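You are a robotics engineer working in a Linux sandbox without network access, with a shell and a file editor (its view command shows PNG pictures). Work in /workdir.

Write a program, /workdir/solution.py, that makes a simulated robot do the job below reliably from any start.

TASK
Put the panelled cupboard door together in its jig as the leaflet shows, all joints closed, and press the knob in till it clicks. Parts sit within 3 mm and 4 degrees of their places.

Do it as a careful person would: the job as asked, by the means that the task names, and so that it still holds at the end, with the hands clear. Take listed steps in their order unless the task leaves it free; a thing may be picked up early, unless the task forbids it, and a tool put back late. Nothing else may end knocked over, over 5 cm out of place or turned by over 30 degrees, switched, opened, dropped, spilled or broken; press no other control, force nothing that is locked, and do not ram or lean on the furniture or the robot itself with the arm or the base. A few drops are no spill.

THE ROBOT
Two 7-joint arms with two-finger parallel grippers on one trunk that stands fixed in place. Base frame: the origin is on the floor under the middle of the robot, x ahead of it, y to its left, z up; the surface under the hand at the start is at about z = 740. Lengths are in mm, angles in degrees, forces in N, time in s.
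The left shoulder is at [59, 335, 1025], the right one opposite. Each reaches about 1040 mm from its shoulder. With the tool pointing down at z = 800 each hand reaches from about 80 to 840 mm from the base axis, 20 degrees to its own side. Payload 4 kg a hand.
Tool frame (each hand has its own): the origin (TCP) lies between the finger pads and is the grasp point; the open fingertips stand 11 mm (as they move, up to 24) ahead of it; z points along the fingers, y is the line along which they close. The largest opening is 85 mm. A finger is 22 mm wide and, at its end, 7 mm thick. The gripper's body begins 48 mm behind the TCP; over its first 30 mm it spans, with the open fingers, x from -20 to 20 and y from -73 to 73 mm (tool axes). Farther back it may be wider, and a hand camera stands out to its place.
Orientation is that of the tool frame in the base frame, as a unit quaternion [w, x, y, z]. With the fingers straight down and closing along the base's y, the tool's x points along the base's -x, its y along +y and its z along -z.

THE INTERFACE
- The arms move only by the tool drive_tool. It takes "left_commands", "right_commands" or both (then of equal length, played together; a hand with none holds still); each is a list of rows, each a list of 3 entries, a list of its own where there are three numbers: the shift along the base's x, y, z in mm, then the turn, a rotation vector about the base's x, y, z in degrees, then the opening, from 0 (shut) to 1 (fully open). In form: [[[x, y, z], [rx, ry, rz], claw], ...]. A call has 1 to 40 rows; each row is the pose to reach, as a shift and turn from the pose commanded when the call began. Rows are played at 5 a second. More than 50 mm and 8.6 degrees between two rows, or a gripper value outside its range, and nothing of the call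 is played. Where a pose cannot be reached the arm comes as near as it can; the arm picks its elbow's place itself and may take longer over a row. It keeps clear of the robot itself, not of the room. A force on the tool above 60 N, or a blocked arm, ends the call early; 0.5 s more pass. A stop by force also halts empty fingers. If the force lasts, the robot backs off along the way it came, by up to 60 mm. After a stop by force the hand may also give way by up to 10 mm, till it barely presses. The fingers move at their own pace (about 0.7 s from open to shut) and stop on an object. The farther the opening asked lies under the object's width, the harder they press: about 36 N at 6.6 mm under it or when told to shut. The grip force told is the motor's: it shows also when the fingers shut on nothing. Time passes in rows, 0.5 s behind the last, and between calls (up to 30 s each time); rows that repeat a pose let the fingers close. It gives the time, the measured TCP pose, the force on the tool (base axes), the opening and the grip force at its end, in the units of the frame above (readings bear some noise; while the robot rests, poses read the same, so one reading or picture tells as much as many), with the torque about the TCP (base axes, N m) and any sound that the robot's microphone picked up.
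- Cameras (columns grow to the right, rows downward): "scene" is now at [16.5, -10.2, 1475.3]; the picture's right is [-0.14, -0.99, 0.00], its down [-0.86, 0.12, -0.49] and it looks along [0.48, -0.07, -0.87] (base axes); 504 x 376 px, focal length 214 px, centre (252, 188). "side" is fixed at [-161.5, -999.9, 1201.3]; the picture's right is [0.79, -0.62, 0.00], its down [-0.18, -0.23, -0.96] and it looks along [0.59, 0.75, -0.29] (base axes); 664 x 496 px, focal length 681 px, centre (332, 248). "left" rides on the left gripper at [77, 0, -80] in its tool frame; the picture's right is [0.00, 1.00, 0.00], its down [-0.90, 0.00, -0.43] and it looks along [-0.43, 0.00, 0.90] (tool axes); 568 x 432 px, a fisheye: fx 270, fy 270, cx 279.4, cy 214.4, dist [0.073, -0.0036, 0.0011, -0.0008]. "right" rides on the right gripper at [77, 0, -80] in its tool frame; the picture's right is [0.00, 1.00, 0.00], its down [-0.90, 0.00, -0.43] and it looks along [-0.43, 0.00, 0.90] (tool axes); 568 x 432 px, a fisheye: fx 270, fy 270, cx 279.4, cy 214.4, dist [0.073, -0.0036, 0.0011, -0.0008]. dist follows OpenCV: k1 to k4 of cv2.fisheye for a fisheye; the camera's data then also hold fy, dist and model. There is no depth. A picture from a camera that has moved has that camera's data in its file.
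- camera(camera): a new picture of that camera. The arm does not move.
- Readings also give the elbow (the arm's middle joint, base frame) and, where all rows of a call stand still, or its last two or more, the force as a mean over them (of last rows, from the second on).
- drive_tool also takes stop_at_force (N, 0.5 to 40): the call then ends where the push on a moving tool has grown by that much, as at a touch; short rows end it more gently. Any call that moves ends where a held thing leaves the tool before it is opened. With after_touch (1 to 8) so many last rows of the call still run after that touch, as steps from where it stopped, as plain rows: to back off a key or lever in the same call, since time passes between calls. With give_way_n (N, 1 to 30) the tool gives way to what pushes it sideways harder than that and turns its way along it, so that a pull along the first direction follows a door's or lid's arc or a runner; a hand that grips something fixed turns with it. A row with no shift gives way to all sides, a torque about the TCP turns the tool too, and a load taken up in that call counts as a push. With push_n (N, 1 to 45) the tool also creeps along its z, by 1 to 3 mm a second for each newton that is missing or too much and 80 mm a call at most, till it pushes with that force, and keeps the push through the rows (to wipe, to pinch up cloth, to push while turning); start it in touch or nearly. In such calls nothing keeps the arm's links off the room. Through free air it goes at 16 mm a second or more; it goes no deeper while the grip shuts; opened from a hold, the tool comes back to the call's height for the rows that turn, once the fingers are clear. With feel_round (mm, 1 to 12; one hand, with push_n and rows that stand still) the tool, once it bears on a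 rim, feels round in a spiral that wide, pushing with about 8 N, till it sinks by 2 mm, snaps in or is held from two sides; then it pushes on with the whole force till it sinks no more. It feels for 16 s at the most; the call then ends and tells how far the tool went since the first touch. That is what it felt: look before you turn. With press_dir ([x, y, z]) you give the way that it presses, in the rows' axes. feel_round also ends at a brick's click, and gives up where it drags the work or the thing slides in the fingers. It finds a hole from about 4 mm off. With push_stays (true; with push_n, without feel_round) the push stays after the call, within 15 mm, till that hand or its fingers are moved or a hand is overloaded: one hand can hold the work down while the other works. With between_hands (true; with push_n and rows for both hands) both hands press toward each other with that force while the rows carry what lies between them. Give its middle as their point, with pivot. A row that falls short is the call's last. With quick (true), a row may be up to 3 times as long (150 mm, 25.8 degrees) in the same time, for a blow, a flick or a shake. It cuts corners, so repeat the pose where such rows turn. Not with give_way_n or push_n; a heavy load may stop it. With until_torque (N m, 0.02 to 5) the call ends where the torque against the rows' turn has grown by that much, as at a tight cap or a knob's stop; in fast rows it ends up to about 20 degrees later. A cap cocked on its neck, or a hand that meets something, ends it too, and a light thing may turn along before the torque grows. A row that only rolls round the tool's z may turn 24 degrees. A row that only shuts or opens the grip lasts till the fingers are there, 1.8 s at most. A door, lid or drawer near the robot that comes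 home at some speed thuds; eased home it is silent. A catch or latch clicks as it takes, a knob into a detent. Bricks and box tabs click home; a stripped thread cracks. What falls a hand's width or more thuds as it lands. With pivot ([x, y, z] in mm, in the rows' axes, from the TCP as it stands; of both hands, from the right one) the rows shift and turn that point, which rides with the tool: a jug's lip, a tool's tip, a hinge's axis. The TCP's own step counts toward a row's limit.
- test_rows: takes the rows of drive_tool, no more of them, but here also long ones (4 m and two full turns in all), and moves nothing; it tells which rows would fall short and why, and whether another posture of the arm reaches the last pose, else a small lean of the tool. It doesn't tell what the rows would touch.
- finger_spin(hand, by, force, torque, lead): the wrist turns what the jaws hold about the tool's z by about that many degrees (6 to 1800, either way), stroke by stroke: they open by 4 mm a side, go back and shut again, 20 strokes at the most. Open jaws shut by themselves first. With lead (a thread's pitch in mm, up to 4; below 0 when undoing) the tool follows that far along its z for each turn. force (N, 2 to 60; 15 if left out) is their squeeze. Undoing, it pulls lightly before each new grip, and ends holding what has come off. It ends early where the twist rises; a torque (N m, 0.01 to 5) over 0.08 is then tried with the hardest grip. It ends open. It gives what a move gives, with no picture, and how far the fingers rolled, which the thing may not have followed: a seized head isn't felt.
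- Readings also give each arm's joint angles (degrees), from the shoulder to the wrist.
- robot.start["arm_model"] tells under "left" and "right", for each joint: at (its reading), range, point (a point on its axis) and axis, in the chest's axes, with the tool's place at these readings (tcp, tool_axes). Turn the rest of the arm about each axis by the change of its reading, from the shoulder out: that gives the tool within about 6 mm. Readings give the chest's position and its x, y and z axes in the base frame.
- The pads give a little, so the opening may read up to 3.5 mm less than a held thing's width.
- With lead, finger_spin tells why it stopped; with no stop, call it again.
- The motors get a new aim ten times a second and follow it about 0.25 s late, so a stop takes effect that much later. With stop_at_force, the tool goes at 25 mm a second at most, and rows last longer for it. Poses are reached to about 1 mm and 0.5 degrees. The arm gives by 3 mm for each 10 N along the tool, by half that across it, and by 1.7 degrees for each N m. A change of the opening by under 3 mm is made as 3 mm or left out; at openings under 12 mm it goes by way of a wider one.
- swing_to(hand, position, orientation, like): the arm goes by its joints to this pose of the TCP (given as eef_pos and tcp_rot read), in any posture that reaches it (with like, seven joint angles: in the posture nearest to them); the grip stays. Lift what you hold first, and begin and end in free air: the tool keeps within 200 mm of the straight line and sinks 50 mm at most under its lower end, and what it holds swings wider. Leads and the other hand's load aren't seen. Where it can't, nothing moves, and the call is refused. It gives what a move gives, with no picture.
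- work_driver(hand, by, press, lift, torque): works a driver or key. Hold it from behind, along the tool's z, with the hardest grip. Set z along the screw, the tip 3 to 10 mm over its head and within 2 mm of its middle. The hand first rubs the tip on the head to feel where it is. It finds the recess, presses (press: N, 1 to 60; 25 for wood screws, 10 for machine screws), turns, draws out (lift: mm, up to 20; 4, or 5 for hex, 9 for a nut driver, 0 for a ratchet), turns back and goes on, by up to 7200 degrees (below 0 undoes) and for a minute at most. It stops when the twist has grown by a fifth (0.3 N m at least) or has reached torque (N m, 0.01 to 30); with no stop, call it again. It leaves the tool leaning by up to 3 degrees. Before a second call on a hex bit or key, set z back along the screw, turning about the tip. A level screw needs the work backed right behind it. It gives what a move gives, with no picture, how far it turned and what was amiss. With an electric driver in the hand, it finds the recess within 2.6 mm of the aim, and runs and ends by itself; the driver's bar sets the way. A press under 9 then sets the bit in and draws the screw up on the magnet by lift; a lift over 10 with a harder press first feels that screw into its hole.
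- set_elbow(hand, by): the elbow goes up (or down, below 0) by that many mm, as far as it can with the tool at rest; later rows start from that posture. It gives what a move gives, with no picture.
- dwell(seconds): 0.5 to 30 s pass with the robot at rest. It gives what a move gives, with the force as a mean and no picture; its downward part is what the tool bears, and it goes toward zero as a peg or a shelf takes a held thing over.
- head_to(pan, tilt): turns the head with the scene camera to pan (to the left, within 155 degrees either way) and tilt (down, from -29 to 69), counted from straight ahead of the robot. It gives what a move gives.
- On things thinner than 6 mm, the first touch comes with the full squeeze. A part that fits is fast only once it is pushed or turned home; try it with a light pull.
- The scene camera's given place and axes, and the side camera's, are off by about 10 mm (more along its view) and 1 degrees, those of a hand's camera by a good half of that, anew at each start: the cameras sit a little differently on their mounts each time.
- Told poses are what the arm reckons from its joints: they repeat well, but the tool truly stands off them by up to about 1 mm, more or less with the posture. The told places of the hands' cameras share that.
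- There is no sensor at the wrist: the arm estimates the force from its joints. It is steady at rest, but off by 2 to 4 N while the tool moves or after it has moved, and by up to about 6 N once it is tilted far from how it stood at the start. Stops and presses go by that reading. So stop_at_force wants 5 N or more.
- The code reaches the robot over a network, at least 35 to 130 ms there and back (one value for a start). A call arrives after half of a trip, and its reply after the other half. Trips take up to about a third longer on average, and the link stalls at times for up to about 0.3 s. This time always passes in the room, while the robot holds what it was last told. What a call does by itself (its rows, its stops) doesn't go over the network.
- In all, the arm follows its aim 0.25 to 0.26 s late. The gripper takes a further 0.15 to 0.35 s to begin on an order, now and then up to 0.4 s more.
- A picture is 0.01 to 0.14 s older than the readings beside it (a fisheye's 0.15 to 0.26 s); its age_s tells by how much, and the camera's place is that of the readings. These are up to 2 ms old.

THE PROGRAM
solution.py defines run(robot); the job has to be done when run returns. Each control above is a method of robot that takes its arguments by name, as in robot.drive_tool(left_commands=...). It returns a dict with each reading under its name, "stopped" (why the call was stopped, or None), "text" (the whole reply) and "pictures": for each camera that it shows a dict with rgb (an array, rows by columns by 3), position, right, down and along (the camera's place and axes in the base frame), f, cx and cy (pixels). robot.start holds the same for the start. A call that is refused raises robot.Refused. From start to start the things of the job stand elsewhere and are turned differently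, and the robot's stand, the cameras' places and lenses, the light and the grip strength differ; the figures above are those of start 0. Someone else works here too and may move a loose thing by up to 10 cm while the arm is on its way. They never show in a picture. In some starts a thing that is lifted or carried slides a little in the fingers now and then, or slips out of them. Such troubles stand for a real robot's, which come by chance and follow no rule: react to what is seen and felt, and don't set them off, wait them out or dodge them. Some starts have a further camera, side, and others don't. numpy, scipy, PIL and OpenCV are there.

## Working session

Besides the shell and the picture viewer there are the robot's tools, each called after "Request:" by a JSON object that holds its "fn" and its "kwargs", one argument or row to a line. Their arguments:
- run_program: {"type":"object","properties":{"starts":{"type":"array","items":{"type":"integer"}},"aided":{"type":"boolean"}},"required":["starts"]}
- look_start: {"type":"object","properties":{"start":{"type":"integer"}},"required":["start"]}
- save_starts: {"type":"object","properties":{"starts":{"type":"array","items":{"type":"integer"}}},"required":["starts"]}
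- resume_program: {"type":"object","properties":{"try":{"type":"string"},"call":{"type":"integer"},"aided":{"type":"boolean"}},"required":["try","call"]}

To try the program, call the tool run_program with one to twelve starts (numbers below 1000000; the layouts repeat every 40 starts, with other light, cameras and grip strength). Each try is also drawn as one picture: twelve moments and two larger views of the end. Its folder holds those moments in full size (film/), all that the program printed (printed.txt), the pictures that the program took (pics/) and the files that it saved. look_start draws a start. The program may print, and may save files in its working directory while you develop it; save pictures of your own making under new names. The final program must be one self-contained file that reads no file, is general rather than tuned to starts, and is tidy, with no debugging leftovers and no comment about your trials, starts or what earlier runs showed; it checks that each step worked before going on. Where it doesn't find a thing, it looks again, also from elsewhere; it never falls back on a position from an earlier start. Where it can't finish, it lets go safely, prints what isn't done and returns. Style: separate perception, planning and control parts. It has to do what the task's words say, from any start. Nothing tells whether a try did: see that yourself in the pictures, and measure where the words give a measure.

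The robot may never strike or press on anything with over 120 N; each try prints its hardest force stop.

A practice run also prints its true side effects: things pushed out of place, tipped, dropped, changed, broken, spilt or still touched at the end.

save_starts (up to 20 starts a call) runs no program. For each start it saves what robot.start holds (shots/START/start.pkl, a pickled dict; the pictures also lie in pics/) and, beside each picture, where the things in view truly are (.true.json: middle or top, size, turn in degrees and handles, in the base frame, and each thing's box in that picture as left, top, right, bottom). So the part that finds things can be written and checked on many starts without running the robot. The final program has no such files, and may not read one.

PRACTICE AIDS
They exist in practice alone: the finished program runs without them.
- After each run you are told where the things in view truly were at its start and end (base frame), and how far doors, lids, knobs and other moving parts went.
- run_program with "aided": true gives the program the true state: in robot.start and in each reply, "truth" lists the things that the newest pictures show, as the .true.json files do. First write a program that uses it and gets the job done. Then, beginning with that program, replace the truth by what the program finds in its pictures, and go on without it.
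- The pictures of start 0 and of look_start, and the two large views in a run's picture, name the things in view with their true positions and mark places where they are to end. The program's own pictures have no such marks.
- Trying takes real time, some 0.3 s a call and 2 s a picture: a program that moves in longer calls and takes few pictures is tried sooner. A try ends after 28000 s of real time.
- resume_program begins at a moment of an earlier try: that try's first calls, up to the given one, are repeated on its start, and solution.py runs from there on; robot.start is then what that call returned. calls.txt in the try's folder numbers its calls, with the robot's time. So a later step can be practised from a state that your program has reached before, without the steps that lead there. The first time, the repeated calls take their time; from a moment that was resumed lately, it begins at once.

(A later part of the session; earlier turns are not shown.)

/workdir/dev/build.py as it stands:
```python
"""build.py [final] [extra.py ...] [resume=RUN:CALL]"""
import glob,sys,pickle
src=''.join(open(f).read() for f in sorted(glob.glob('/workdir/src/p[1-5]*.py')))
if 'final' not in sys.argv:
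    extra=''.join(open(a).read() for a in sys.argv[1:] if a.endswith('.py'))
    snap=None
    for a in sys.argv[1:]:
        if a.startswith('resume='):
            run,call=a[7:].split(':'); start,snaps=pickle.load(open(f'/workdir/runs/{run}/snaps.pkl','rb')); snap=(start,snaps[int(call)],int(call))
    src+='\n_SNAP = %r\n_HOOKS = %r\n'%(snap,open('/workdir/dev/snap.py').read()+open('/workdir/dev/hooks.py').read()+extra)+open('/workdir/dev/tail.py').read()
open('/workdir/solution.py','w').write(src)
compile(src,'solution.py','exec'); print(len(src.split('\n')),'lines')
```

Request:
{"fn": "resume_program", "kwargs": {
  "try": "022_start68",
  "call": 148,
  "aided": true
}}

```text
start 68: the program ran to its end; ended at 364 s after 71 calls; force stops 0; side effects: none; picture: runs/027_start68/film.png
truly, at the start (base frame, mm): plain oak stile middle [497.0, 347.0, 750.0], turned -173.0 degrees; drilled oak stile middle [595.0, 240.0, 750.0], turned 9.0 degrees; oak end rail middle [379.0, -17.0, 750.0], turned 135.0 degrees; oak end rail middle [395.0, -236.0, 750.0], turned 94.0 degrees; oak double grooved rail middle [752.0, -108.0, 750.0], turned -20.0 degrees; raised ash panel middle [563.0, -265.0, 808.0], turned -90.0 degrees; raised ash panel middle [633.0, -265.0, 808.0], turned -90.0 degrees; turned walnut knob middle [640.0, 51.0, 751.0], turned -13.0 degrees; yellow duster middle [523.0, -447.0, 765.0], its own corners [[400.0, -504.0, 761.0], [352.0, -438.0, 761.0], [648.0, -387.0, 774.0], [695.0, -459.0, 761.0]], 37% lying open; polished walnut board middle [523.0, -447.0, 750.0], turned -90.0 degrees; leaflet middle [887.0, 40.0, 953.0], turned -90.0 degrees
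truly, at the end (base frame, mm): plain oak stile middle [568.0, 10.0, 770.0], turned -90.0 degrees; drilled oak stile middle [595.0, 240.0, 750.0], turned 9.0 degrees; oak end rail middle [379.0, -17.0, 750.0], turned 135.0 degrees; oak end rail middle [395.0, -236.0, 750.0], turned 94.0 degrees; oak double grooved rail middle [718.0, -107.0, 750.0], turned -18.0 degrees; raised ash panel middle [563.0, -265.0, 808.0], turned -90.0 degrees; raised ash panel middle [633.0, -265.0, 808.0], turned -90.0 degrees; turned walnut knob middle [439.0, -126.0, 751.0], turned -104.0 degrees; yellow duster middle [523.0, -447.0, 765.0], its own corners [[400.0, -504.0, 761.0], [352.0, -438.0, 761.0], [648.0, -387.0, 774.0], [695.0, -459.0, 761.0]], 37% lying open; polished walnut board middle [523.0, -447.0, 750.0], turned -90.0 degrees
k
    self.advance(stage)
    ~~~~~~~~~~~~^^^^^^^
  File "solution.py", line 2952, in new
    r = old(*a, **k)
  File "solution.py", line 2952, in new
    r = old(*a, **k)
  File "solution.py", line 2827, in advance
    if stage is STAGES[1] and self.fetch_from_behind():
                              ~~~~~~~~~~~~~~~~~~~~~~^^
  File "solution.py", line 2855, in fetch_from_behind
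    if (behind or not options or options[0].cost > 3) and self.lay_elsewhere(part, slots):
                                                          ~~~~~~~~~~~~~~~~~~^^^^^^^^^^^^^
  File "solution.py", line 2880, in lay_elsewhere
    self.porter.lay_down(self.rig.hands[pick.side], next(goal for _, p, goal in ways if p is pick))
    ~~~~~~~~~~~~~~~~~~~~^^^^^^^^^^^^^^^^^^^^^^^^^^^^^^^^^^^^^^^^^^^^^^^^^^^^^^^^^^^^^^^^^^^^^^^^^^^
  File "solution.py", line 2952, in new
    r = old(*a, **k)
  File "solution.py", line 2526, in lay_down
    self.scout.check_place(part, [hand.look()], 18)
    ~~~~~~~~~~~~~~~~~~~~~~^^^^^^^^^^^^^^^^^^^^^^^^^
  File "solution.py", line 2951, in new
    st = before(*a, **k) if before else None
         ~~~~~~^^^^^^^^^
TypeError: <lambda>() takes 3 positional arguments but 4 were given
```

```bash
cd /workdir && grep -n "check_place" dev/hooks.py | cut -c1-260; tail -45 runs/027_start68/log.txt | grep -v "^ \|Traceback" | cut -c1-180 | head -30; cat /tmp/mock_all.txt | cut -c1-200
```

```text
11:_wrap(Scout,'check_place',before=lambda me,p,v: p.T.copy(),after=lambda r,s,me,p,v: dlog('  place',*step_between(s,p.T),'match %.2f'%_FR[0][0].match,_FR[0][0].count))
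[ 46]   stock middle rail [ 717.93 -107.    750.  ] [0.31 0.95 0.  ] [-0.95  0.31 -0.  ]
[ 46]   clutter [([524.0, -447.0], [179.0, 84.0, 24.0]), ([398.0, 130.0], [19.0, 21.0, 24.0]), ([245.0, 384.0], [16.0, 7.0, 24.0])]
[ 46]   snap 194
[ 46] TAKE knob [636.9   41.53 752.1 ] 1 cost 4.1 toolz [-0.03 -0.05 -1.  ] w 42 open 58 rough
[ 55]   place [-0.79  0.95 -0.04] [ 1.18 -0.04  0.66] match 0.98 71
[ 57]   feel left (10.0,) False went [ -0.3  -0.7 -33.2] left [-0.    0.22 -0.48] F [-1.8  1.   0.6]
[ 58]   shut left 42.0 42.8 [-1.9  1.   0.6]
[ 59]   feel left (12,) False went [-0.7  0.2 11.4] left [0.6  0.02 0.12] F [ 1.   2.4 -3.9]
[ 60]   taken option 0 gap 42.8 [   6.   69.  -54.   54. -132.  -76.  -33.]
[ 60] LAY knob [ 428.42 -119.4   754.  ] [ 0.84 -0.49 -0.24]
[ 67]   feel left (6,) False went [ -0.3   0.3 -31.3] left [0.29 0.19 0.47] F [0.6 3.1 1.5]
TypeError: <lambda>() takes 3 positional arguments but 4 were given

[ 71] cpu 12 clock [363.9] pics 11
0 clock 596 swings 96 cpu 23 lays ['knob'] hand 2 noway 4 nopost 0 costs ['2.5', '0.0', '0.5', '0.9', '0.0', '0.1', '2.2', '0.0'] [] 
1 clock 635 swings 102 cpu 29 lays ['knob'] hand 2 noway 6 nopost 0 costs ['2.5', '0.0', '0.1', '0.9', '0.0', '0.1', '2.6', '0.0'] [] 
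2 clock 575 swings 86 cpu 25 lays ['end rail', 'knob'] hand 2 noway 3 nopost 0 costs ['2.4', '0.1', '0.2', '2.4', '0.0', '0.0', '2.4', '0.0'] [] 
3 clock 604 swings 97 cpu 42 lays ['knob'] hand 2 noway 4 nopost 0 costs ['2.0', '0.1', '0.8', '1.1', '0.0', '0.0', '2.6', '0.1'] [] 
4 clock 629 swings 100 cpu 23 lays ['knob'] hand 3 noway 3 nopost 0 costs ['2.5', '0.0', '0.1', '0.3', '1.2', '10.5', '3.0', '0.0'] [] 
5 clock 585 swings 93 cpu 20 lays ['knob'] hand 2 noway 4 nopost 0 costs ['2.0', '0.0', '0.5', '0.7', '0.0', '0.1', '2.5', '0.0'] [] 
6 clock 577 swings 87 cpu 27 lays ['end rail', 'knob'] hand 2 noway 4 nopost 0 costs ['2.4', '0.0', '0.0', '0.0', '0.1', '0.3', '2.4', '0.0'] [] 
7 clock 661 swings 108 cpu 26 lays ['knob', 'end rail'] hand 2 noway 4 nopost 0 costs ['2.0', '0.0', '0.0', '0.0', '0.0', '0.1', '2.4', '0.0'] [] 
8 clock 718 swings 121 cpu 27 lays ['knob', 'end rail'] hand 2 noway 5 nopost 0 costs ['2.4', '0.0', '0.4', '0.0', '0.2', '1.4', '2.6', '0.0'] [] 
9 clock 622 swings 101 cpu 27 lays ['knob'] hand 2 noway 6 nopost 0 costs ['2.6', '0.0', '0.4', '4.6', '0.0', '0.1', '2.5', '0.0'] [] 
10 clock 618 swings 97 cpu 28 lays ['middle rail', 'knob'] hand 2 noway 3 nopost 0 costs ['2.4', '0.0', '0.2', '0.4', '0.0', '0.0', '2.5', '0.0'] [] 
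11 clock 612 swings 99 cpu 31 lays ['knob'] hand 2 noway 4 nopost 0 costs ['2.5', '0.6', '0.8', '1.2', '0.0', '0.0', '2.5', '0.0'] [] 
12 clock 643 swings 107 cpu 29 lays ['knob'] hand 2 noway 5 nopost 0 costs ['2.5', '0.4', '0.6', '1.2', '0.0', '0.0', '2.5', '0.0'] [] 
13 clock 570 swings 89 cpu 18 lays ['knob'] hand 2 noway 2 nopost 0 costs ['2.0', '0.1', '0.1', '0.4', '1.6', '2.3', '2.8', '0.0'] [] 
14 clock 603 swings 93 cpu 26 lays ['end rail', 'knob'] hand 2 noway 4 nopost 0 costs ['2.4', '0.0', '0.1', '0.2', '0.1', '0.8', '2.7', '0.0'] [] 
15 clock 617 swings 100 cpu 21 lays ['knob'] hand 2 noway 4 nopost 0 costs ['2.3', '0.0', '0.3', '0.8', '0.1', '0.8', '2.2', '0.0'] [] 
16 clock 652 swings 106 cpu 20 lays ['knob'] hand 3 noway 4 nopost 0 costs ['2.1', '0.0', '0.1', '1.2', '1.2', '10.5', '3.3', '0.0'] [] 
17 clock 615 swings 100 cpu 22 lays ['knob'] hand 2 noway 6 nopost 0 costs ['2.0', '0.1', '0.1', '0.1', '0.0', '0.0', '2.5', '0.0'] [] 
18 clock 571 swings 89 cpu 22 lays ['knob'] hand 2 noway 5 nopost 0 costs ['2.5', '0.1', '0.4', '1.2', '0.0', '0.0', '2.5', '0.0'] [] 
19 clock 573 swings 89 cpu 24 lays ['knob'] hand 2 noway 3 nopost 0 costs ['2.5', '0.0', '0.1', '0.9', '0.0', '0.1', '2.3', '0.0'] [] 
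20 clock 659 swings 112 cpu 25 lays ['knob'] hand 2 noway 5 nopost 0 costs ['2.4', '0.0', '0.2', '0.4', '0.0', '0.1', '2.5', '0.0'] [] 
21 clock 626 swings 102 cpu 24 lays ['knob'] hand 2 noway 4 nopost 0 costs ['2.4', '0.0', '0.1', '0.2', '0.1', '0.8', '2.8', '0.0'] [] 
22 clock 630 swings 103 cpu 22 lays ['knob'] hand 2 noway 4 nopost 0 costs ['2.0', '0.0', '0.2', '0.3', '0.2', '1.4', '2.5', '0.0'] [] 
23 clock 620 swings 99 cpu 29 lays ['end rail', 'knob'] hand 2 noway 5 nopost 0 costs ['2.5', '0.0', '0.7', '0.4', '0.0', '0.0', '2.2', '0.0'] [] 
```

```bash
cd /workdir && sed -i '11s/lambda me,p,v: p.T.copy()/lambda me,p,*a: p.T.copy()/; 11s/lambda r,s,me,p,v:/lambda r,s,me,p,*a:/' dev/hooks.py && python dev/build.py && cut -c1-130 dev/hooks.py | grep -o "_wrap([A-Za-z_]*,'[a-z_]*'.\{0,70\}" && rm -rf src_v6 && cp -r src src_v6
```

```text
2990 lines
_wrap(_G,'fit',before=lambda v,f,*a,**k: _FR.__setitem__(0,f))
_wrap(_G,'calibrate',lambda r,s,v,j,l: dlog('calibrate %.2f'%r,len(v),j.position,_rv(j.T),
_wrap(Scout,'take_stock',lambda r,s,me,*a: [dlog('  stock',b.kind,b.position,b.T[:3,0],b.T[:3,
_wrap(_G,'groove_depth',lambda r,s,*a: dlog('  groove %.2f'%r))
_wrap(_G,'likeliest',lambda r,s,v,g,t,*a: g[0][0].kind=='knob' and dlog('  likeliest',g[0]
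_wrap(Joiner,'install',before=lambda me,pl: dlog('INSTALL',pl[0].slot.name,'%.1f'%pl[0].cost
_wrap(Porter,'lay_down',before=lambda me,h,g: dlog('LAY',h.load.kind,g[:3,3],g[:3,0]))
_wrap(Porter,'hand_over',before=lambda me,h,p: dlog('HANDOVER',p.meeting[:3,3],p.meeting[:3,0]
_wrap(Scout,'measure_load',before=lambda me,h,*a,**k: h.held.copy(),after=lambda r,s,me,h,v,*a,*
_wrap(Scout,'check_place',before=lambda me,p,*a: p.T.copy(),after=lambda r,s,me,p,*a: dlog('  p
_wrap(Hand,'feel',before=lambda h,*a: h.T.copy(),after=lambda r,s,h,g,*a: dlog('  feel'
_wrap(Fitter,'short_of_seat',after=lambda r,*a: dlog('  short %.2f'%r))
_wrap(Trouble,'__init__',before=lambda me,*a: dlog('TROUBLE',*a,'(last fit %.2f %d)'%(_FR[0][0
_wrap(Pilot,'try_travel',after=lambda r,s,me,h,g,*a,**k: r or dlog('  no way',h.name,h.T[:3,3]
_wrap(Pilot,'view_of',after=lambda r,s,me,p,t,*a,**k: dlog('  post',r and unit(r[0].T[:3,3]
_wrap(Hand,'swing',after=_sw)
_wrap(Porter,'take',before=lambda me,p,o: dlog('TAKE',p.kind,p.position,o[0][0].side,'cos
_wrap(Scout,'looks_home',after=lambda r,s,me,v,p,sl: dlog('  looks_home',r,_FR[0][0].value,'%.
_wrap(Closer,'close',after=lambda r,s,me,p,sl,v: dlog('CLOSED',sl.name))
_wrap(Closer,'push',before=lambda me,p,sl: dlog('PUSH',sl.name))
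_wrap(Hand,'shut',after=lambda r,s,h,w: dlog('  shut',h.name,'%.1f'%w,h.gap,h.force))
_wrap(Hand,'with_other',after=lambda r,s,h,*a: dlog('  press',h.T[:3,3],h.force,h.other.T[:3,
_wrap(Porter,'shove',before=lambda me,p: dlog('SHOVE',p.kind,p.position))
_wrap(Pilot,'approach',after=lambda r,s,*a: dlog('  approach',r[0].name,r[1][:3,3],r[1][:3,2
_wrap(_G,'find_stray',after=lambda r,s,v,k,p,*a: dlog('STRAY',k,p[:2],r and (r.position,r.T
_wrap(KnobFitter,'probe',after=lambda r,s,me,n: dlog('  probe',np.round(n,1),r,me.hand.T[:3,3]
_wrap(_G,'presence',after=lambda r,s,v,b,t: (r<PRESENT.get(b.family,0)+0.12 or b.kind=='p
```

Request:
{"fn": "run_program", "kwargs": {
  "starts": [74,75,76,77,78,79,81,84,85,96,107,108]
}}

```text
start 74: the program ran to its end; ended at 887 s after 581 calls; force stops 0; side effects: none; picture: runs/028_start74/film.png
truly, at the start (base frame, mm): plain oak stile middle [491.0, 368.0, 750.0], turned -3.0 degrees; drilled oak stile middle [543.0, 288.0, 750.0], turned 3.0 degrees; oak end rail middle [727.0, -14.0, 750.0], turned 20.0 degrees; oak end rail middle [441.0, -206.0, 750.0], turned -20.0 degrees; oak double grooved rail middle [419.0, -22.0, 750.0], turned 150.0 degrees; raised ash panel middle [563.0, -215.0, 808.0], turned -90.0 degrees; raised ash panel middle [633.0, -215.0, 808.0], turned -90.0 degrees; turned walnut knob middle [467.0, 142.0, 751.0], turned 41.0 degrees; yellow duster middle [523.0, -397.0, 765.0], its own corners [[400.0, -454.0, 761.0], [352.0, -389.0, 761.0], [648.0, -337.0, 774.0], [695.0, -409.0, 761.0]], 37% lying open; polished walnut board middle [523.0, -397.0, 750.0], turned -90.0 degrees
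truly, at the end (base frame, mm): plain oak stile middle [568.0, 60.0, 770.0], turned 90.0 degrees; drilled oak stile middle [568.0, 60.0, 916.0], turned 90.0 degrees; oak end rail middle [568.0, 192.0, 843.0], turned -90.0 degrees; oak end rail middle [568.0, -72.0, 843.0], turned 90.0 degrees; oak double grooved rail middle [568.0, 60.0, 843.0], turned 90.0 degrees; raised ash panel middle [568.0, 125.0, 842.0], turned -90.0 degrees; raised ash panel middle [568.0, -5.0, 842.0], turned -90.0 degrees; turned walnut knob middle [549.0, 126.0, 919.0], turned -90.0 degrees; yellow duster middle [523.0, -397.0, 765.0], its own corners [[400.0, -454.0, 761.0], [352.0, -389.0, 761.0], [648.0, -337.0, 774.0], [695.0, -409.0, 761.0]], 37% lying open; polished walnut board middle [523.0, -397.0, 750.0], turned -90.0 degrees
Looking again, since the middle rail slipped out of the left hand.
The door is together and its knob is in.

start 75: the program ran to its end; ended at 966 s after 598 calls; force stops 0; side effects: none; picture: runs/028_start75/film.png
truly, at the start (base frame, mm): plain oak stile middle [669.0, 187.0, 750.0], turned 1.0 degrees; drilled oak stile middle [605.0, 117.0, 750.0], turned 1.0 degrees; oak end rail middle [509.0, -103.0, 750.0], turned -89.0 degrees; oak end rail middle [462.0, -330.0, 750.0], turned 176.0 degrees; oak double grooved rail middle [482.0, -184.0, 750.0], turned 67.0 degrees; raised ash panel middle [663.0, -415.0, 808.0], turned -90.0 degrees; raised ash panel middle [733.0, -415.0, 808.0], turned -90.0 degrees; turned walnut knob middle [540.0, 65.0, 751.0], turned 117.0 degrees; yellow duster middle [623.0, -597.0, 765.0], its own corners [[500.0, -654.0, 761.0], [452.0, -588.0, 761.0], [748.0, -537.0, 774.0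], [795.0, -609.0, 761.0]], 37% lying open; polished walnut board middle [623.0, -597.0, 750.0], turned -90.0 degrees
truly, at the end (base frame, mm): plain oak stile middle [668.0, -139.0, 770.0], turned -90.0 degrees; drilled oak stile middle [669.0, -139.0, 916.0], turned 90.0 degrees; oak end rail middle [668.0, -7.0, 843.0], turned -89.0 degrees; oak end rail middle [669.0, -271.0, 843.0], turned 90.0 degrees; oak double grooved rail middle [668.0, -139.0, 843.0], turned -90.0 degrees; raised ash panel middle [669.0, -205.0, 842.0], turned -90.0 degrees; raised ash panel middle [668.0, -74.0, 842.0], turned 90.0 degrees; turned walnut knob middle [649.0, -73.0, 919.0], turned 90.0 degrees; yellow duster middle [623.0, -597.0, 765.0], its own corners [[500.0, -654.0, 761.0], [452.0, -588.0, 761.0], [748.0, -537.0, 774.0], [795.0, -609.0, 761.0]], 37% lying open; polished walnut board middle [623.0, -597.0, 750.0], turned -90.0 degrees
The door is together and its knob is in.

start 76: the program ran to its end; ended at 1193 s after 730 calls; force stops 0; side effects: none; picture: runs/028_start76/film.png
truly, at the start (base frame, mm): plain oak stile middle [572.0, 364.0, 750.0], turned 179.0 degrees; drilled oak stile middle [706.0, 281.0, 750.0], turned -10.0 degrees; oak end rail middle [481.0, -42.0, 750.0], turned -37.0 degrees; oak end rail middle [502.0, -264.0, 750.0], turned -80.0 degrees; oak double grooved rail middle [554.0, -151.0, 750.0], turned -92.0 degrees; raised ash panel middle [663.0, -215.0, 808.0], turned -90.0 degrees; raised ash panel middle [733.0, -215.0, 808.0], turned -90.0 degrees; turned walnut knob middle [551.0, 142.0, 761.0], turned -38.0 degrees; yellow duster middle [623.0, -397.0, 765.0], its own corners [[500.0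, -454.0, 761.0], [452.0, -389.0, 761.0], [748.0, -337.0, 774.0], [795.0, -409.0, 761.0]], 37% lying open; polished walnut board middle [623.0, -397.0, 750.0], turned -90.0 degrees
truly, at the end (base frame, mm): plain oak stile middle [668.0, 59.0, 770.0], turned -90.0 degrees; drilled oak stile middle [668.0, 59.0, 916.0], turned 90.0 degrees; oak end rail middle [669.0, 191.0, 843.0], turned -90.0 degrees; oak end rail middle [668.0, -73.0, 843.0], turned 89.0 degrees; oak double grooved rail middle [668.0, 59.0, 843.0], turned 89.0 degrees; raised ash panel middle [668.0, -7.0, 842.0], turned -91.0 degrees; raised ash panel middle [668.0, 125.0, 842.0], turned -90.0 degrees; turned walnut knob middle [649.0, 125.0, 919.0], turned 90.0 degrees; yellow duster middle [623.0, -397.0, 765.0], its own corners [[500.0, -454.0, 761.0], [452.0, -389.0, 761.0], [748.0, -337.0, 774.0], [795.0, -409.0, 761.0]], 37% lying open; polished walnut board middle [623.0, -397.0, 750.0], turned -90.0 degrees
The door is together and its knob is in.

start 77: the program ran to its end; ended at 957 s after 620 calls; force stops 0; side effects: none; picture: runs/028_start77/film.png
truly, at the start (base frame, mm): plain oak stile middle [611.0, 285.0, 750.0], turned -25.0 degrees; drilled oak stile middle [564.0, 147.0, 750.0], turned -4.0 degrees; oak end rail middle [479.0, -201.0, 750.0], turned 99.0 degrees; oak end rail middle [488.0, -329.0, 750.0], turned 104.0 degrees; oak double grooved rail middle [462.0, -77.0, 750.0], turned 97.0 degrees; raised ash panel middle [613.0, -365.0, 808.0], turned -90.0 degrees; raised ash panel middle [683.0, -365.0, 808.0], turned -90.0 degrees; turned walnut knob middle [693.0, 64.0, 751.0], turned -84.0 degrees; yellow duster middle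 [573.0, -547.0, 765.0], its own corners [[450.0, -604.0, 761.0], [402.0, -538.0, 761.0], [698.0, -487.0, 774.0], [745.0, -559.0, 761.0]], 37% lying open; polished walnut board middle [573.0, -547.0, 750.0], turned -90.0 degrees
truly, at the end (base frame, mm): plain oak stile middle [618.0, -90.0, 770.0], turned -90.0 degrees; drilled oak stile middle [618.0, -90.0, 916.0], turned 90.0 degrees; oak end rail middle [618.0, -222.0, 843.0], turned 89.0 degrees; oak end rail middle [618.0, 42.0, 843.0], turned -90.0 degrees; oak double grooved rail middle [618.0, -90.0, 843.0], turned -90.0 degrees; raised ash panel middle [618.0, -24.0, 842.0], turned -90.0 degrees; raised ash panel middle [618.0, -156.0, 842.0], turned -90.0 degrees; turned walnut knob middle [599.0, -24.0, 919.0], turned 90.0 degrees; yellow duster middle [573.0, -547.0, 765.0], its own corners [[450.0, -604.0, 761.0], [402.0, -538.0, 761.0], [698.0, -487.0, 774.0], [745.0, -559.0, 761.0]], 37% lying open; polished walnut board middle [573.0, -547.0, 750.0], turned -90.0 degrees
The door is together and its knob is in.

start 78: the program ran to its end; ended at 881 s after 557 calls; force stops 0; side effects: none; picture: runs/028_start78/film.png
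truly, at the start (base frame, mm): plain oak stile middle [641.0, 285.0, 750.0], turned -177.0 degrees; drilled oak stile middle [607.0, 213.0, 750.0], turned 5.0 degrees; oak end rail middle [466.0, -107.0, 750.0], turned -17.0 degrees; oak end rail middle [477.0, -363.0, 750.0], turned -103.0 degrees; oak double grooved rail middle [504.0, -243.0, 750.0], turned -100.0 degrees; raised ash panel middle [613.0, -315.0, 808.0], turned -90.0 degrees; raised ash panel middle [683.0, -315.0, 808.0], turned -90.0 degrees; turned walnut knob middle [432.0, 19.0, 751.0], turned 37.0 degrees; yellow duster middle [573.0, -497.0, 765.0], its own corners [[450.0, -554.0, 761.0], [402.0, -488.0, 761.0], [698.0, -437.0, 774.0], [745.0, -509.0, 761.0]], 37% lying open; polished walnut board middle [573.0, -497.0, 750.0], turned -90.0 degrees; leaflet middle [937.0, -10.0, 953.0], turned -90.0 degrees
truly, at the end (base frame, mm): plain oak stile middle [618.0, -40.0, 770.0], turned 90.0 degrees; drilled oak stile middle [618.0, -40.0, 916.0], turned 90.0 degrees; oak end rail middle [618.0, -172.0, 843.0], turned 90.0 degrees; oak end rail middle [619.0, 92.0, 843.0], turned -90.0 degrees; oak double grooved rail middle [618.0, -40.0, 843.0], turned 90.0 degrees; raised ash panel middle [618.0, 26.0, 842.0], turned 89.0 degrees; raised ash panel middle [618.0, -106.0, 842.0], turned -91.0 degrees; turned walnut knob middle [599.0, 26.0, 919.0], turned 90.0 degrees; yellow duster middle [573.0, -497.0, 765.0], its own corners [[450.0, -554.0, 761.0], [402.0, -488.0, 761.0], [698.0, -437.0, 774.0], [745.0, -509.0, 761.0]], 37% lying open; polished walnut board middle [573.0, -497.0, 750.0], turned -90.0 degrees
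Looking again, since the middle rail slipped out of the right hand.
The door is together and its knob is in.

start 79: the program ran to its end; ended at 903 s after 544 calls; force stops 0; side effects: none; picture: runs/028_start79/film.png
truly, at the start (base frame, mm): plain oak stile middle [537.0, 293.0, 750.0], turned 168.0 degrees; drilled oak stile middle [578.0, 187.0, 750.0], turned 1.0 degrees; oak end rail middle [389.0, -198.0, 750.0], turned -85.0 degrees; oak end rail middle [408.0, -90.0, 750.0], turned -105.0 degrees; oak double grooved rail middle [450.0, -311.0, 750.0], turned 35.0 degrees; raised ash panel middle [563.0, -315.0, 808.0], turned -90.0 degrees; raised ash panel middle [633.0, -315.0, 808.0], turned -90.0 degrees; turned walnut knob middle [433.0, -2.0, 751.0], turned 87.0 degrees; yellow duster middle [523.0, -497.0, 765.0], its own corners [[400.0, -554.0, 761.0], [352.0, -488.0, 761.0], [648.0, -437.0, 774.0], [695.0, -509.0, 761.0]], 37% lying open; polished walnut board middle [523.0, -497.0, 750.0], turned -90.0 degrees
truly, at the end (base frame, mm): plain oak stile middle [568.0, -40.0, 770.0], turned -90.0 degrees; drilled oak stile middle [569.0, -40.0, 916.0], turned 90.0 degrees; oak end rail middle [568.0, 92.0, 843.0], turned -90.0 degrees; oak end rail middle [568.0, -172.0, 843.0], turned 90.0 degrees; oak double grooved rail middle [568.0, -40.0, 843.0], turned -90.0 degrees; raised ash panel middle [568.0, 26.0, 842.0], turned -90.0 degrees; raised ash panel middle [568.0, -106.0, 842.0], turned -90.0 degrees; turned walnut knob middle [549.0, 26.0, 919.0], turned -90.0 degrees; yellow duster middle [523.0, -497.0, 765.0], its own corners [[400.0, -554.0, 761.0], [352.0, -488.0, 761.0], [648.0, -437.0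, 774.0], [695.0, -509.0, 761.0]], 37% lying open; polished walnut board middle [523.0, -497.0, 750.0], turned -90.0 degrees
The door is together and its knob is in.

start 81: the program ran to its end; ended at 903 s after 560 calls; force stops 0; side effects: none; picture: runs/028_start81/film.png
truly, at the start (base frame, mm): plain oak stile middle [538.0, 342.0, 750.0], turned -7.0 degrees; drilled oak stile middle [630.0, 222.0, 750.0], turned 7.0 degrees; oak end rail middle [508.0, -170.0, 750.0], turned 86.0 degrees; oak end rail middle [380.0, -195.0, 750.0], turned 178.0 degrees; oak double grooved rail middle [457.0, -48.0, 750.0], turned 9.0 degrees; raised ash panel middle [613.0, -265.0, 808.0], turned -90.0 degrees; raised ash panel middle [683.0, -265.0, 808.0], turned -90.0 degrees; turned walnut knob middle [566.0, 140.0, 758.0], turned -119.0 degrees; yellow duster middle [573.0, -447.0, 765.0], its own corners [[450.0, -504.0, 761.0], [402.0, -438.0, 761.0], [698.0, -387.0, 774.0], [745.0, -459.0, 761.0]], 37% lying open; polished walnut board middle [573.0, -447.0, 750.0], turned -90.0 degrees; leaflet middle [930.0, 43.0, 953.0], turned -90.0 degrees
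truly, at the end (base frame, mm): plain oak stile middle [618.0, 10.0, 770.0], turned -90.0 degrees; drilled oak stile middle [618.0, 10.0, 916.0], turned 90.0 degrees; oak end rail middle [619.0, 142.0, 843.0], turned -90.0 degrees; oak end rail middle [617.0, -122.0, 843.0], turned 89.0 degrees; oak double grooved rail middle [618.0, 10.0, 843.0], turned 89.0 degrees; raised ash panel middle [618.0, 75.0, 842.0], turned -91.0 degrees; raised ash panel middle [618.0, -57.0, 842.0], turned -91.0 degrees; turned walnut knob middle [599.0, 76.0, 919.0], turned -90.0 degrees; yellow duster middle [573.0, -447.0, 765.0], its own corners [[450.0, -504.0, 761.0], [402.0, -438.0, 761.0], [698.0, -387.0, 774.0], [745.0, -459.0, 761.0]], 37% lying open; polished walnut board middle [573.0, -447.0, 750.0], turned -90.0 degrees
The door is together and its knob is in.

start 84: the program ran to its end; ended at 1284 s after 849 calls; force stops 0; side effects: none; picture: runs/028_start84/film.png
truly, at the start (base frame, mm): plain oak stile middle [695.0, 339.0, 750.0], turned -7.0 degrees; drilled oak stile middle [734.0, 242.0, 750.0], turned -3.0 degrees; oak end rail middle [546.0, 35.0, 750.0], turned 131.0 degrees; oak end rail middle [581.0, -295.0, 750.0], turned -82.0 degrees; oak double grooved rail middle [569.0, -148.0, 750.0], turned 36.0 degrees; raised ash panel middle [713.0, -265.0, 808.0], turned -90.0 degrees; raised ash panel middle [783.0, -265.0, 808.0], turned -90.0 degrees; turned walnut knob middle [525.0, 250.0, 751.0], turned 171.0 degrees
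truly, at the end (base frame, mm): plain oak stile middle [718.0, 10.0, 770.0], turned -90.0 degrees; drilled oak stile middle [718.0, 9.0, 916.0], turned 90.0 degrees; oak end rail middle [719.0, 141.0, 843.0], turned -90.0 degrees; oak end rail middle [718.0, -123.0, 843.0], turned 90.0 degrees; oak double grooved rail middle [718.0, 10.0, 843.0], turned -90.0 degrees; raised ash panel middle [718.0, -56.0, 842.0], turned -91.0 degrees; raised ash panel middle [718.0, 75.0, 842.0], turned -91.0 degrees; turned walnut knob middle [699.0, 75.0, 919.0], turned 90.0 degrees; yellow duster middle [673.0, -447.0, 765.0], its own corners [[550.0, -504.0, 761.0], [502.0, -438.0, 761.0], [798.0, -387.0, 774.0], [845.0, -459.0, 761.0]], 37% lying open; polished walnut board middle [673.0, -447.0, 750.0], turned -90.0 degrees
Looking again, since the rail is not where it should be.
Looking again, since the knob has not clicked home.
The door is together and its knob is in.

start 85: the program ran to its end; ended at 1158 s after 728 calls; force stops 0; side effects: none; picture: runs/028_start85/film.png
truly, at the start (base frame, mm): plain oak stile middle [634.0, 306.0, 750.0], turned -174.0 degrees; drilled oak stile middle [602.0, 222.0, 750.0], turned -177.0 degrees; oak end rail middle [461.0, -234.0, 750.0], turned 70.0 degrees; oak end rail middle [489.0, -329.0, 750.0], turned -102.0 degrees; oak double grooved rail middle [454.0, -112.0, 750.0], turned -132.0 degrees; raised ash panel middle [613.0, -315.0, 808.0], turned -90.0 degrees; raised ash panel middle [683.0, -315.0, 808.0], turned -90.0 degrees; turned walnut knob middle [437.0, 118.0, 751.0], turned -56.0 degrees; yellow duster middle [573.0, -497.0, 765.0], its own corners [[450.0, -554.0, 761.0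], [402.0, -488.0, 761.0], [698.0, -437.0, 774.0], [745.0, -509.0, 761.0]], 37% lying open; polished walnut board middle [573.0, -497.0, 750.0], turned -90.0 degrees
truly, at the end (base frame, mm): plain oak stile middle [618.0, -40.0, 770.0], turned 90.0 degrees; drilled oak stile middle [619.0, -40.0, 916.0], turned 90.0 degrees; oak end rail middle [619.0, -172.0, 843.0], turned 90.0 degrees; oak end rail middle [618.0, 92.0, 843.0], turned -89.0 degrees; oak double grooved rail middle [618.0, -40.0, 843.0], turned -90.0 degrees; raised ash panel middle [618.0, 25.0, 842.0], turned 90.0 degrees; raised ash panel middle [618.0, -107.0, 842.0], turned -90.0 degrees; turned walnut knob middle [599.0, 26.0, 919.0], turned -90.0 degrees; yellow duster middle [573.0, -497.0, 765.0], its own corners [[450.0, -554.0, 761.0], [402.0, -488.0, 761.0], [698.0, -437.0, 774.0], [745.0, -509.0, 761.0]], 37% lying open; polished walnut board middle [573.0, -497.0, 750.0], turned -90.0 degrees
Looking again, since the plain stile slipped out of the left hand.
Looking again, since the end rail slipped out of the right hand.
Looking again, since the left panel does not go in.
The door is together and its knob is in.

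start 96: the program ran to its end; ended at 975 s after 627 calls; force stops 0; side effects: none; picture: runs/028_start96/film.png
truly, at the start (base frame, mm): plain oak stile middle [680.0, 387.0, 750.0], turned -176.0 degrees; drilled oak stile middle [752.0, 232.0, 750.0], turned 168.0 degrees; oak end rail middle [580.0, -103.0, 750.0], turned -95.0 degrees; oak end rail middle [567.0, -308.0, 750.0], turned -79.0 degrees; oak double grooved rail middle [588.0, -205.0, 750.0], turned -82.0 degrees; raised ash panel middle [713.0, -265.0, 808.0], turned -90.0 degrees; raised ash panel middle [783.0, -265.0, 808.0], turned -90.0 degrees; turned walnut knob middle [536.0, 32.0, 751.0], turned 153.0 degrees; yellow duster middle [673.0, -447.0, 765.0], its own corners [[550.0, -504.0, 761.0], [502.0, -438.0, 761.0], [798.0, -387.0, 774.0], [845.0, -459.0, 761.0]], 37% lying open; polished walnut board middle [673.0, -447.0, 750.0], turned -90.0 degrees
truly, at the end (base frame, mm): plain oak stile middle [718.0, 11.0, 770.0], turned 90.0 degrees; drilled oak stile middle [718.0, 10.0, 916.0], turned 90.0 degrees; oak end rail middle [719.0, 143.0, 843.0], turned -90.0 degrees; oak end rail middle [718.0, -121.0, 843.0], turned 90.0 degrees; oak double grooved rail middle [718.0, 11.0, 843.0], turned 90.0 degrees; raised ash panel middle [718.0, -56.0, 842.0], turned -91.0 degrees; raised ash panel middle [718.0, 77.0, 842.0], turned -91.0 degrees; turned walnut knob middle [699.0, 76.0, 919.0], turned -90.0 degrees; yellow duster middle [673.0, -447.0, 765.0], its own corners [[550.0, -504.0, 761.0], [502.0, -438.0, 761.0], [798.0, -387.0, 774.0], [845.0, -459.0, 761.0]], 37% lying open; polished walnut board middle [673.0, -447.0, 750.0], turned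 -90.0 degrees
The door is together and its knob is in.

start 107: the program ran to its end; ended at 1055 s after 631 calls; force stops 0; side effects: none; picture: runs/028_start107/film.png
truly, at the start (base frame, mm): plain oak stile middle [553.0, 287.0, 750.0], turned -137.0 degrees; drilled oak stile middle [564.0, 128.0, 750.0], turned -177.0 degrees; oak end rail middle [825.0, -362.0, 750.0], turned 175.0 degrees; oak end rail middle [505.0, -342.0, 750.0], turned 43.0 degrees; oak double grooved rail middle [522.0, -198.0, 750.0], turned 122.0 degrees; raised ash panel middle [663.0, -365.0, 808.0], turned -90.0 degrees; raised ash panel middle [733.0, -365.0, 808.0], turned -90.0 degrees; turned walnut knob middle [724.0, -95.0, 755.0], turned 62.0 degrees; yellow duster middle [623.0, -547.0, 765.0], its own corners [[500.0, -604.0, 761.0], [452.0, -538.0, 761.0], [748.0, -487.0, 774.0], [795.0, -559.0, 761.0]], 37% lying open; polished walnut board middle [623.0, -547.0, 750.0], turned -90.0 degrees
truly, at the end (base frame, mm): plain oak stile middle [668.0, -90.0, 770.0], turned -90.0 degrees; drilled oak stile middle [668.0, -89.0, 916.0], turned 90.0 degrees; oak end rail middle [668.0, 43.0, 843.0], turned -90.0 degrees; oak end rail middle [668.0, -221.0, 843.0], turned 90.0 degrees; oak double grooved rail middle [668.0, -89.0, 843.0], turned -90.0 degrees; raised ash panel middle [667.0, -24.0, 842.0], turned -90.0 degrees; raised ash panel middle [668.0, -156.0, 842.0], turned 90.0 degrees; turned walnut knob middle [648.0, -23.0, 919.0], turned -90.0 degrees; yellow duster middle [623.0, -547.0, 765.0], its own corners [[500.0, -604.0, 761.0], [452.0, -538.0, 761.0], [748.0, -487.0, 774.0], [795.0, -559.0, 761.0]], 37% lying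 open; polished walnut board middle [623.0, -547.0, 750.0], turned -90.0 degrees
The door is together and its knob is in.

start 108: the program ran to its end; ended at 1021 s after 653 calls; force stops 0; side effects: none; picture: runs/028_start108/film.png
truly, at the start (base frame, mm): plain oak stile middle [497.0, 347.0, 750.0], turned -173.0 degrees; drilled oak stile middle [595.0, 240.0, 750.0], turned 9.0 degrees; oak end rail middle [379.0, -17.0, 750.0], turned 135.0 degrees; oak end rail middle [395.0, -236.0, 750.0], turned 94.0 degrees; oak double grooved rail middle [752.0, -108.0, 750.0], turned -20.0 degrees; raised ash panel middle [563.0, -265.0, 808.0], turned -90.0 degrees; raised ash panel middle [633.0, -265.0, 808.0], turned -90.0 degrees; turned walnut knob middle [640.0, 51.0, 751.0], turned -13.0 degrees; yellow duster middle [523.0, -447.0, 765.0], its own corners [[400.0, -504.0, 761.0], [352.0, -438.0, 761.0], [648.0, -387.0, 774.0], [695.0, -459.0, 761.0]], 37% lying open; polished walnut board middle [523.0, -447.0, 750.0], turned -90.0 degrees
truly, at the end (base frame, mm): plain oak stile middle [568.0, 10.0, 770.0], turned -90.0 degrees; drilled oak stile middle [568.0, 11.0, 916.0], turned 90.0 degrees; oak end rail middle [568.0, 143.0, 843.0], turned -90.0 degrees; oak end rail middle [568.0, -121.0, 843.0], turned 90.0 degrees; oak double grooved rail middle [568.0, 11.0, 843.0], turned 90.0 degrees; raised ash panel middle [568.0, 76.0, 842.0], turned 90.0 degrees; raised ash panel middle [568.0, -56.0, 842.0], turned -90.0 degrees; turned walnut knob middle [549.0, 77.0, 919.0], turned -90.0 degrees; yellow duster middle [523.0, -447.0, 765.0], its own corners [[400.0, -504.0, 761.0], [352.0, -438.0, 761.0], [648.0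, -387.0, 774.0], [695.0, -459.0, 761.0]], 37% lying open; polished walnut board middle [523.0, -447.0, 750.0], turned -90.0 degrees
Looking again, since the middle rail slipped out of the right hand.
The door is together and its knob is in.
```

```bash
cd /workdir; tail -17 /tmp/mock_all.txt | grep -i "fail\|trouble" | cut -c1-220; n=$(grep -n "INSTALL knob" runs/028_start84/log.txt | head -1 | cut -d: -f1); tail -n +$n runs/028_start84/log.txt | grep -v "stock\|presence\|  short" | cut -c1-190 | head -90
```

```text
36 clock 580 swings 93 cpu 86 lays [] hand 2 noway 6 nopost 0 costs ['1.9', '0.0', '0.2', '1.5', '0.2', '1.4', '2.9'] ['TROUBLE no knob can be taken '] FAIL no knob can be taken
[569] INSTALL knob 0.0
[569] TAKE knob [525.63   6.68 753.87] 1 cost 0.0 toolz [ 0.51 -0.01 -0.86] w 29 open 45 
[576]   place [-0.22  0.24 -0.11] [-0.13  0.   -0.56] match 0.84 68
[578]   feel left (10.0,) False went [  0.2  -0.5 -33.7] left [-0.29  0.26  0.09] F [-1.3 -0.4 -1.6]
[579]   shut left 28.8 28.3 [-1.1 -0.4 -1.6]
[580]   feel left (12,) False went [-0.2 -0.1 12. ] left [0.01 0.26 0.09] F [-0.5 -0.9 -2. ]
[581]   taken option 0 gap 28.3 [ 29.  45. -27. 108.  85.  39.  63.]
[592]   post [-0.27 -0.95  0.19] [-0.25 -0.94  0.21]
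[592]   load 2 moved(tool) [-0.81  0.3   0.07] [-1.41  1.51 -0.33] match 0.83 0.85 59 err [0.36 0.44 0.25] cam [0.3, 0.9] rest [0.94, 0.79, 0.86, 1.0, 0.96, 0.73, 0.7, 0.89]
[596]   load 2 moved(tool) [ 0.08 -0.02 -0.01] [ 0.06  0.47 -0.29] match 0.74 0.73 58 err [0.36 0.4  0.27] cam [0.2, 1.1] rest [0.96, 0.81, 0.85, 0.98, 0.99, 0.75, 0.6, 0.9]
[604]   post [-0.04 -0.46  0.89] [-0.19 -0.32  0.93]
[604]   load 3 moved(tool) [-0.19  0.13  0.23] [ 0.48 -0.47  1.35] match 0.80 0.81 102 err [0.29 0.35 0.17] cam [0.2, 0.9, 0.7] rest [0.93, 0.84, 0.73, 0.98, 0.96, 0.75, 0.65, 0.88]
[610]   approach right [717.3    8.4  926.38] [-0.    0.71 -0.71] [ 1.  0. -0.]
[611]   feel right (10.0,) False went [ -1.6  39.6 -39.7] left [ 0.2  -0.2  -1.02] F [-2.2 -0.1 -0.1]
[612]   shut right 20.0 19.9 [-2.  -0.2  1.8]
[622]   probe [0 0] False [661.1  76.3 928.4] [-0.8  0.8 -1.9] [717.8   7.7 927.6] [-1.9 -0.6  3.1]
[632]   probe [1.4 0. ] False [661.5  77.8 928.7] [-0.9  0.4 -0.9] [717.9   7.8 927.4] [-1.5 -0.9  2.6]
[642]   probe [-1.4  0. ] False [660.4  74.9 928.6] [ 0.9 -0.6 -2.7] [717.9   7.9 927.6] [-1.6 -0.2  4.3]
[653]   probe [0.7 1.2] False [661.2  76.8 931. ] [ 0.2  0.2 -1.1] [717.7   7.4 927.7] [-1.9 -0.3  4.3]
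[661]   probe [-0.7 -1.2] True [673.8  75.4 929.1] [-3.1 -0.6 -1.2] [718.1   7.7 927.7] [-1.2  0.9  3.2]
[662]   press [674.4  75.5 928.4] [-3.7  0.  -0.8] [718.2   7.7 927.7] [-1.2  0.7  4.2]
[663]   press [675.9  75.6 928.4] [-3.5 -0.7 -1. ] [718.4   7.7 927.7] [-0.6  1.   4.5]
[664]   press [677.1  75.6 929. ] [-5.5 -0.5 -0.5] [718.4   7.5 927.5] [0.2 1.3 3.4]
[665]   press [678.2  75.  929. ] [-6.9  1.  -0.6] [719.2   7.3 927.7] [1.7 1.8 3.1]
[666]   press [678.3  75.2 928.3] [-8.   0.7 -2.4] [718.6   7.3 927.8] [3.2 1.6 2.5]
[667]   press [679.1  74.9 928.3] [-8.7  0.6 -1.8] [719.1   7.2 927.9] [4.1 1.6 2.3]
[668]   press [679.6  75.  927.9] [-10.3   0.3  -3. ] [719.2   7.2 927.6] [6.  1.5 3.2]
[669]   press [680.1  75.2 927.3] [-12.2   1.4  -5.4] [719.3   7.2 927.6] [7.8 1.1 3.1]
[670]   press [680.3  74.9 926.7] [-14.7   1.   -7.6] [718.7   7.1 927.8] [10.4  1.5  2.7]
[671]   press [680.7  74.7 927.6] [-15.4   1.1  -7.4] [718.8   6.8 928.4] [11.   0.7  3. ]
[672]   press [683.7  75.5 929.4] [-12.5  -0.8  -5.6] [717.3   7.9 929.3] [ 8.8 -0.3  4.5]
[673]   press [683.1  75.7 930.6] [-2.5 -0.7 -1.7] [718.    8.2 927.4] [0.1 0.5 3.2]
[676]   SOUND thud
[683]   no way left [644.  77. 994.] [701.  94. 983.] [-0.   -0.26 -0.97]
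[689]   approach left [701.41  79.66 929.79] [-0.   -0.26 -0.97] [-1. -0.  0.]
[690]   feel left (10.0,) False went [  0.  -14.2 -53.1] left [ 0.01 -0.14 -0.01] F [-1.2 -1.1 -2.5]
[692]   shut left 50.2 19.9 [ 1.2 -1.  -0.5]
[694] TROUBLE the knob has not clicked home (last fit 0.80 102)
[694]   snap 693
[726]   post [-0.34 -0.46  0.82] [-0.34 -0.41  0.85]
[734]   post [-0.31  0.32  0.89] [-0.34  0.41  0.85]
[734]   likeliest knob [648.83 191.65 752.79]
[734]   clutter [([676.0, -445.0], [84.0, 177.0, 24.0]), ([545.0, 129.0], [20.0, 22.0, 24.0]), ([428.0, 361.0], [16.0, 11.0, 24.0])]
[734]   snap 733
[734] TAKE knob [648.83 191.65 752.79] 1 cost 0.4 toolz [ 0.23 -0.08 -0.97] w 29 open 45 rough
[743]   place [ 0.64 -0.11  0.07] [ 0.03 -0.06 -0.29] match 0.99 92
[745]   feel left (10.0,) False went [ -0.4  -0.1 -33.5] left [ 0.18  0.23 -0.19] F [-0.1  0.5 -0.1]
[746]   shut left 28.8 28.3 [0.2 1.2 0.5]
[747]   feel left (12,) False went [ 1.   0.3 12.4] left [-0.62  0.23 -0.59] F [-1.3 -0.4 -2.7]
[748]   taken option 0 gap 28.3 [-11.  54. -43.  87.  50.  43. 151.]
[748] LAY knob [527.02   5.34 754.  ] [ 0.97  0.   -0.24]
[757]   feel left (6,) False went [  0.3  -0.1 -30.9] left [-0.08  0.24 -0.17] F [-2.8 -0.4  0.8]
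[761]   place [-1.21 -1.35 -0.11] [0.01 1.28 0.13] match 0.97 92
[761]   snap 760
[761] INSTALL knob 0.0
[761] TAKE knob [525.8    3.99 753.89] 1 cost 0.0 toolz [ 0.5   0.   -0.87] w 29 open 45 
[764]   no way left [527.   5. 840.] [518.   4. 832.] [ 0.5   0.   -0.87]
[771]   place [-0.34  1.96 -0.09] [-0.18 -0.54 -0.16] match 0.90 68
[773]   feel left (10.0,) False went [  0.9   0.  -33.5] left [-0.3   0.2  -0.15] F [-1.6  0.8 -2.1]
[774]   shut left 28.8 28.3 [-1.4  0.6 -2.2]
[775]   feel left (12,) False went [-0.5  0.5 11.6] left [ 0.2  -0.2   0.15] F [-1.  -0.5 -1.3]
[776]   taken option 0 gap 28.3 [ 29.  46. -26. 106.  83.  39.  64.]
[788]   post [-0.11 -0.91  0.41] [-0.25 -0.94  0.21]
[788]   load 2 moved(tool) [-1.12  0.45  0.58] [-1.61  1.32  0.02] match 0.79 0.81 69 err [0.38 0.44 0.22] cam [0.3, 1.1] rest [0.92, 0.78, 0.85, 0.95, 0.88, 0.84, 0.95, 0.86]
[792]   load 2 moved(tool) [ 0.05 -0.   -0.2 ] [-0.12 -0.08 -0.3 ] match 0.86 0.84 67 err [0.27 0.38 0.21] cam [0.3, 1.0] rest [0.93, 0.84, 0.58, 1.0, 0.87, 0.75, 0.85, 0.9]
[800]   post [-0.04 -0.46  0.89] [-0.19 -0.32  0.93]
[800]   load 3 moved(tool) [0.01 0.16 0.18] [ 0.73 -0.65  1.17] match 0.88 0.88 114 err [0.23 0.34 0.16] cam [0.3, 1.0, 0.3] rest [0.9, 0.86, 0.73, 0.92, 0.82, 0.88, 0.8, 0.88]
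[806]   approach right [717.97   8.3  926.29] [-0.01  0.71 -0.71] [ 1.  0. -0.]
[807]   feel right (10.0,) False went [  0.3  39.5 -38.8] left [-0.13 -0.3   0.49] F [-1.7  0.9  0.4]
[808]   shut right 20.0 19.9 [-1.6  1.1  1. ]
[814]   probe [0 0] True [670.2  75.7 928.6] [-1.3 -0.5 -0.7] [718.1   8.6 926.2] [-1.7  0.9  1.1]
[815]   press [671.5  75.5 929.2] [-2.3 -0.4 -0.8] [718.1   8.6 926.2] [-1.7  0.9  1. ]
[816]   press [672.6  75.5 929. ] [-2.9 -0.8 -0.8] [718.1   8.6 926.2] [-1.7  0.9  1. ]
[817]   press [674.   75.6 929. ] [-4.7 -0.2 -1.5] [718.4   8.5 926.3] [-0.6  1.2  0.8]
[818]   press [674.8  75.4 928.8] [-5.8  0.  -0.6] [718.7   8.2 926.6] [1.5 1.6 0.2]
[819]   press [675.1  75.5 928.8] [-7.  -0.2 -0.3] [718.8   8.2 926.6] [2.8 1.2 0.8]
[820]   press [676.4  75.4 929. ] [-8.7  0.7 -0.3] [719.5   8.  926.5] [4.3 1.6 0.4]
[821]   press [676.4  75.2 929.1] [-11.    1.    0.5] [719.1   7.8 926.6] [7.2 1.8 1.1]
[822]   press [677.4  74.9 928.6] [-12.6   1.9   1.7] [719.5   7.7 926.6] [8.8 1.3 0.9]
[823]   press [677.   74.8 928.1] [-14.3   1.1   1.7] [719.1   8.  926.8] [10.6  0.9  0.4]
[824]   SOUND snap
[824]   press [678.1  75.4 928.8] [-17.    0.3   1.8] [718.7   8.1 926.8] [12.3  0.5  1.5]
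[825]   press [677.1  75.2 929.6] [-5.  -0.4 -1.2] [718.7   8.  926.6] [ 0.8  1.2 -0.1]
[832]   looks_home True [ 0.5  -0.26 -0.3  -0.    0.11 -0.1 ] 0.76 102
[832] CLOSED knob
[838]   post [-0.81  0.44  0.39] [-0.78  0.45  0.42]
[845]   post [-0.76 -0.46  0.46] [-0.78 -0.45  0.42]
[845]   looks_home True [ 0.15 -0.12 -0.68  0.05 -0.04  0.02] 0.88 383
[845] CLOSED top stile
[849] cpu 78 clock [1284.1] pics 125
```

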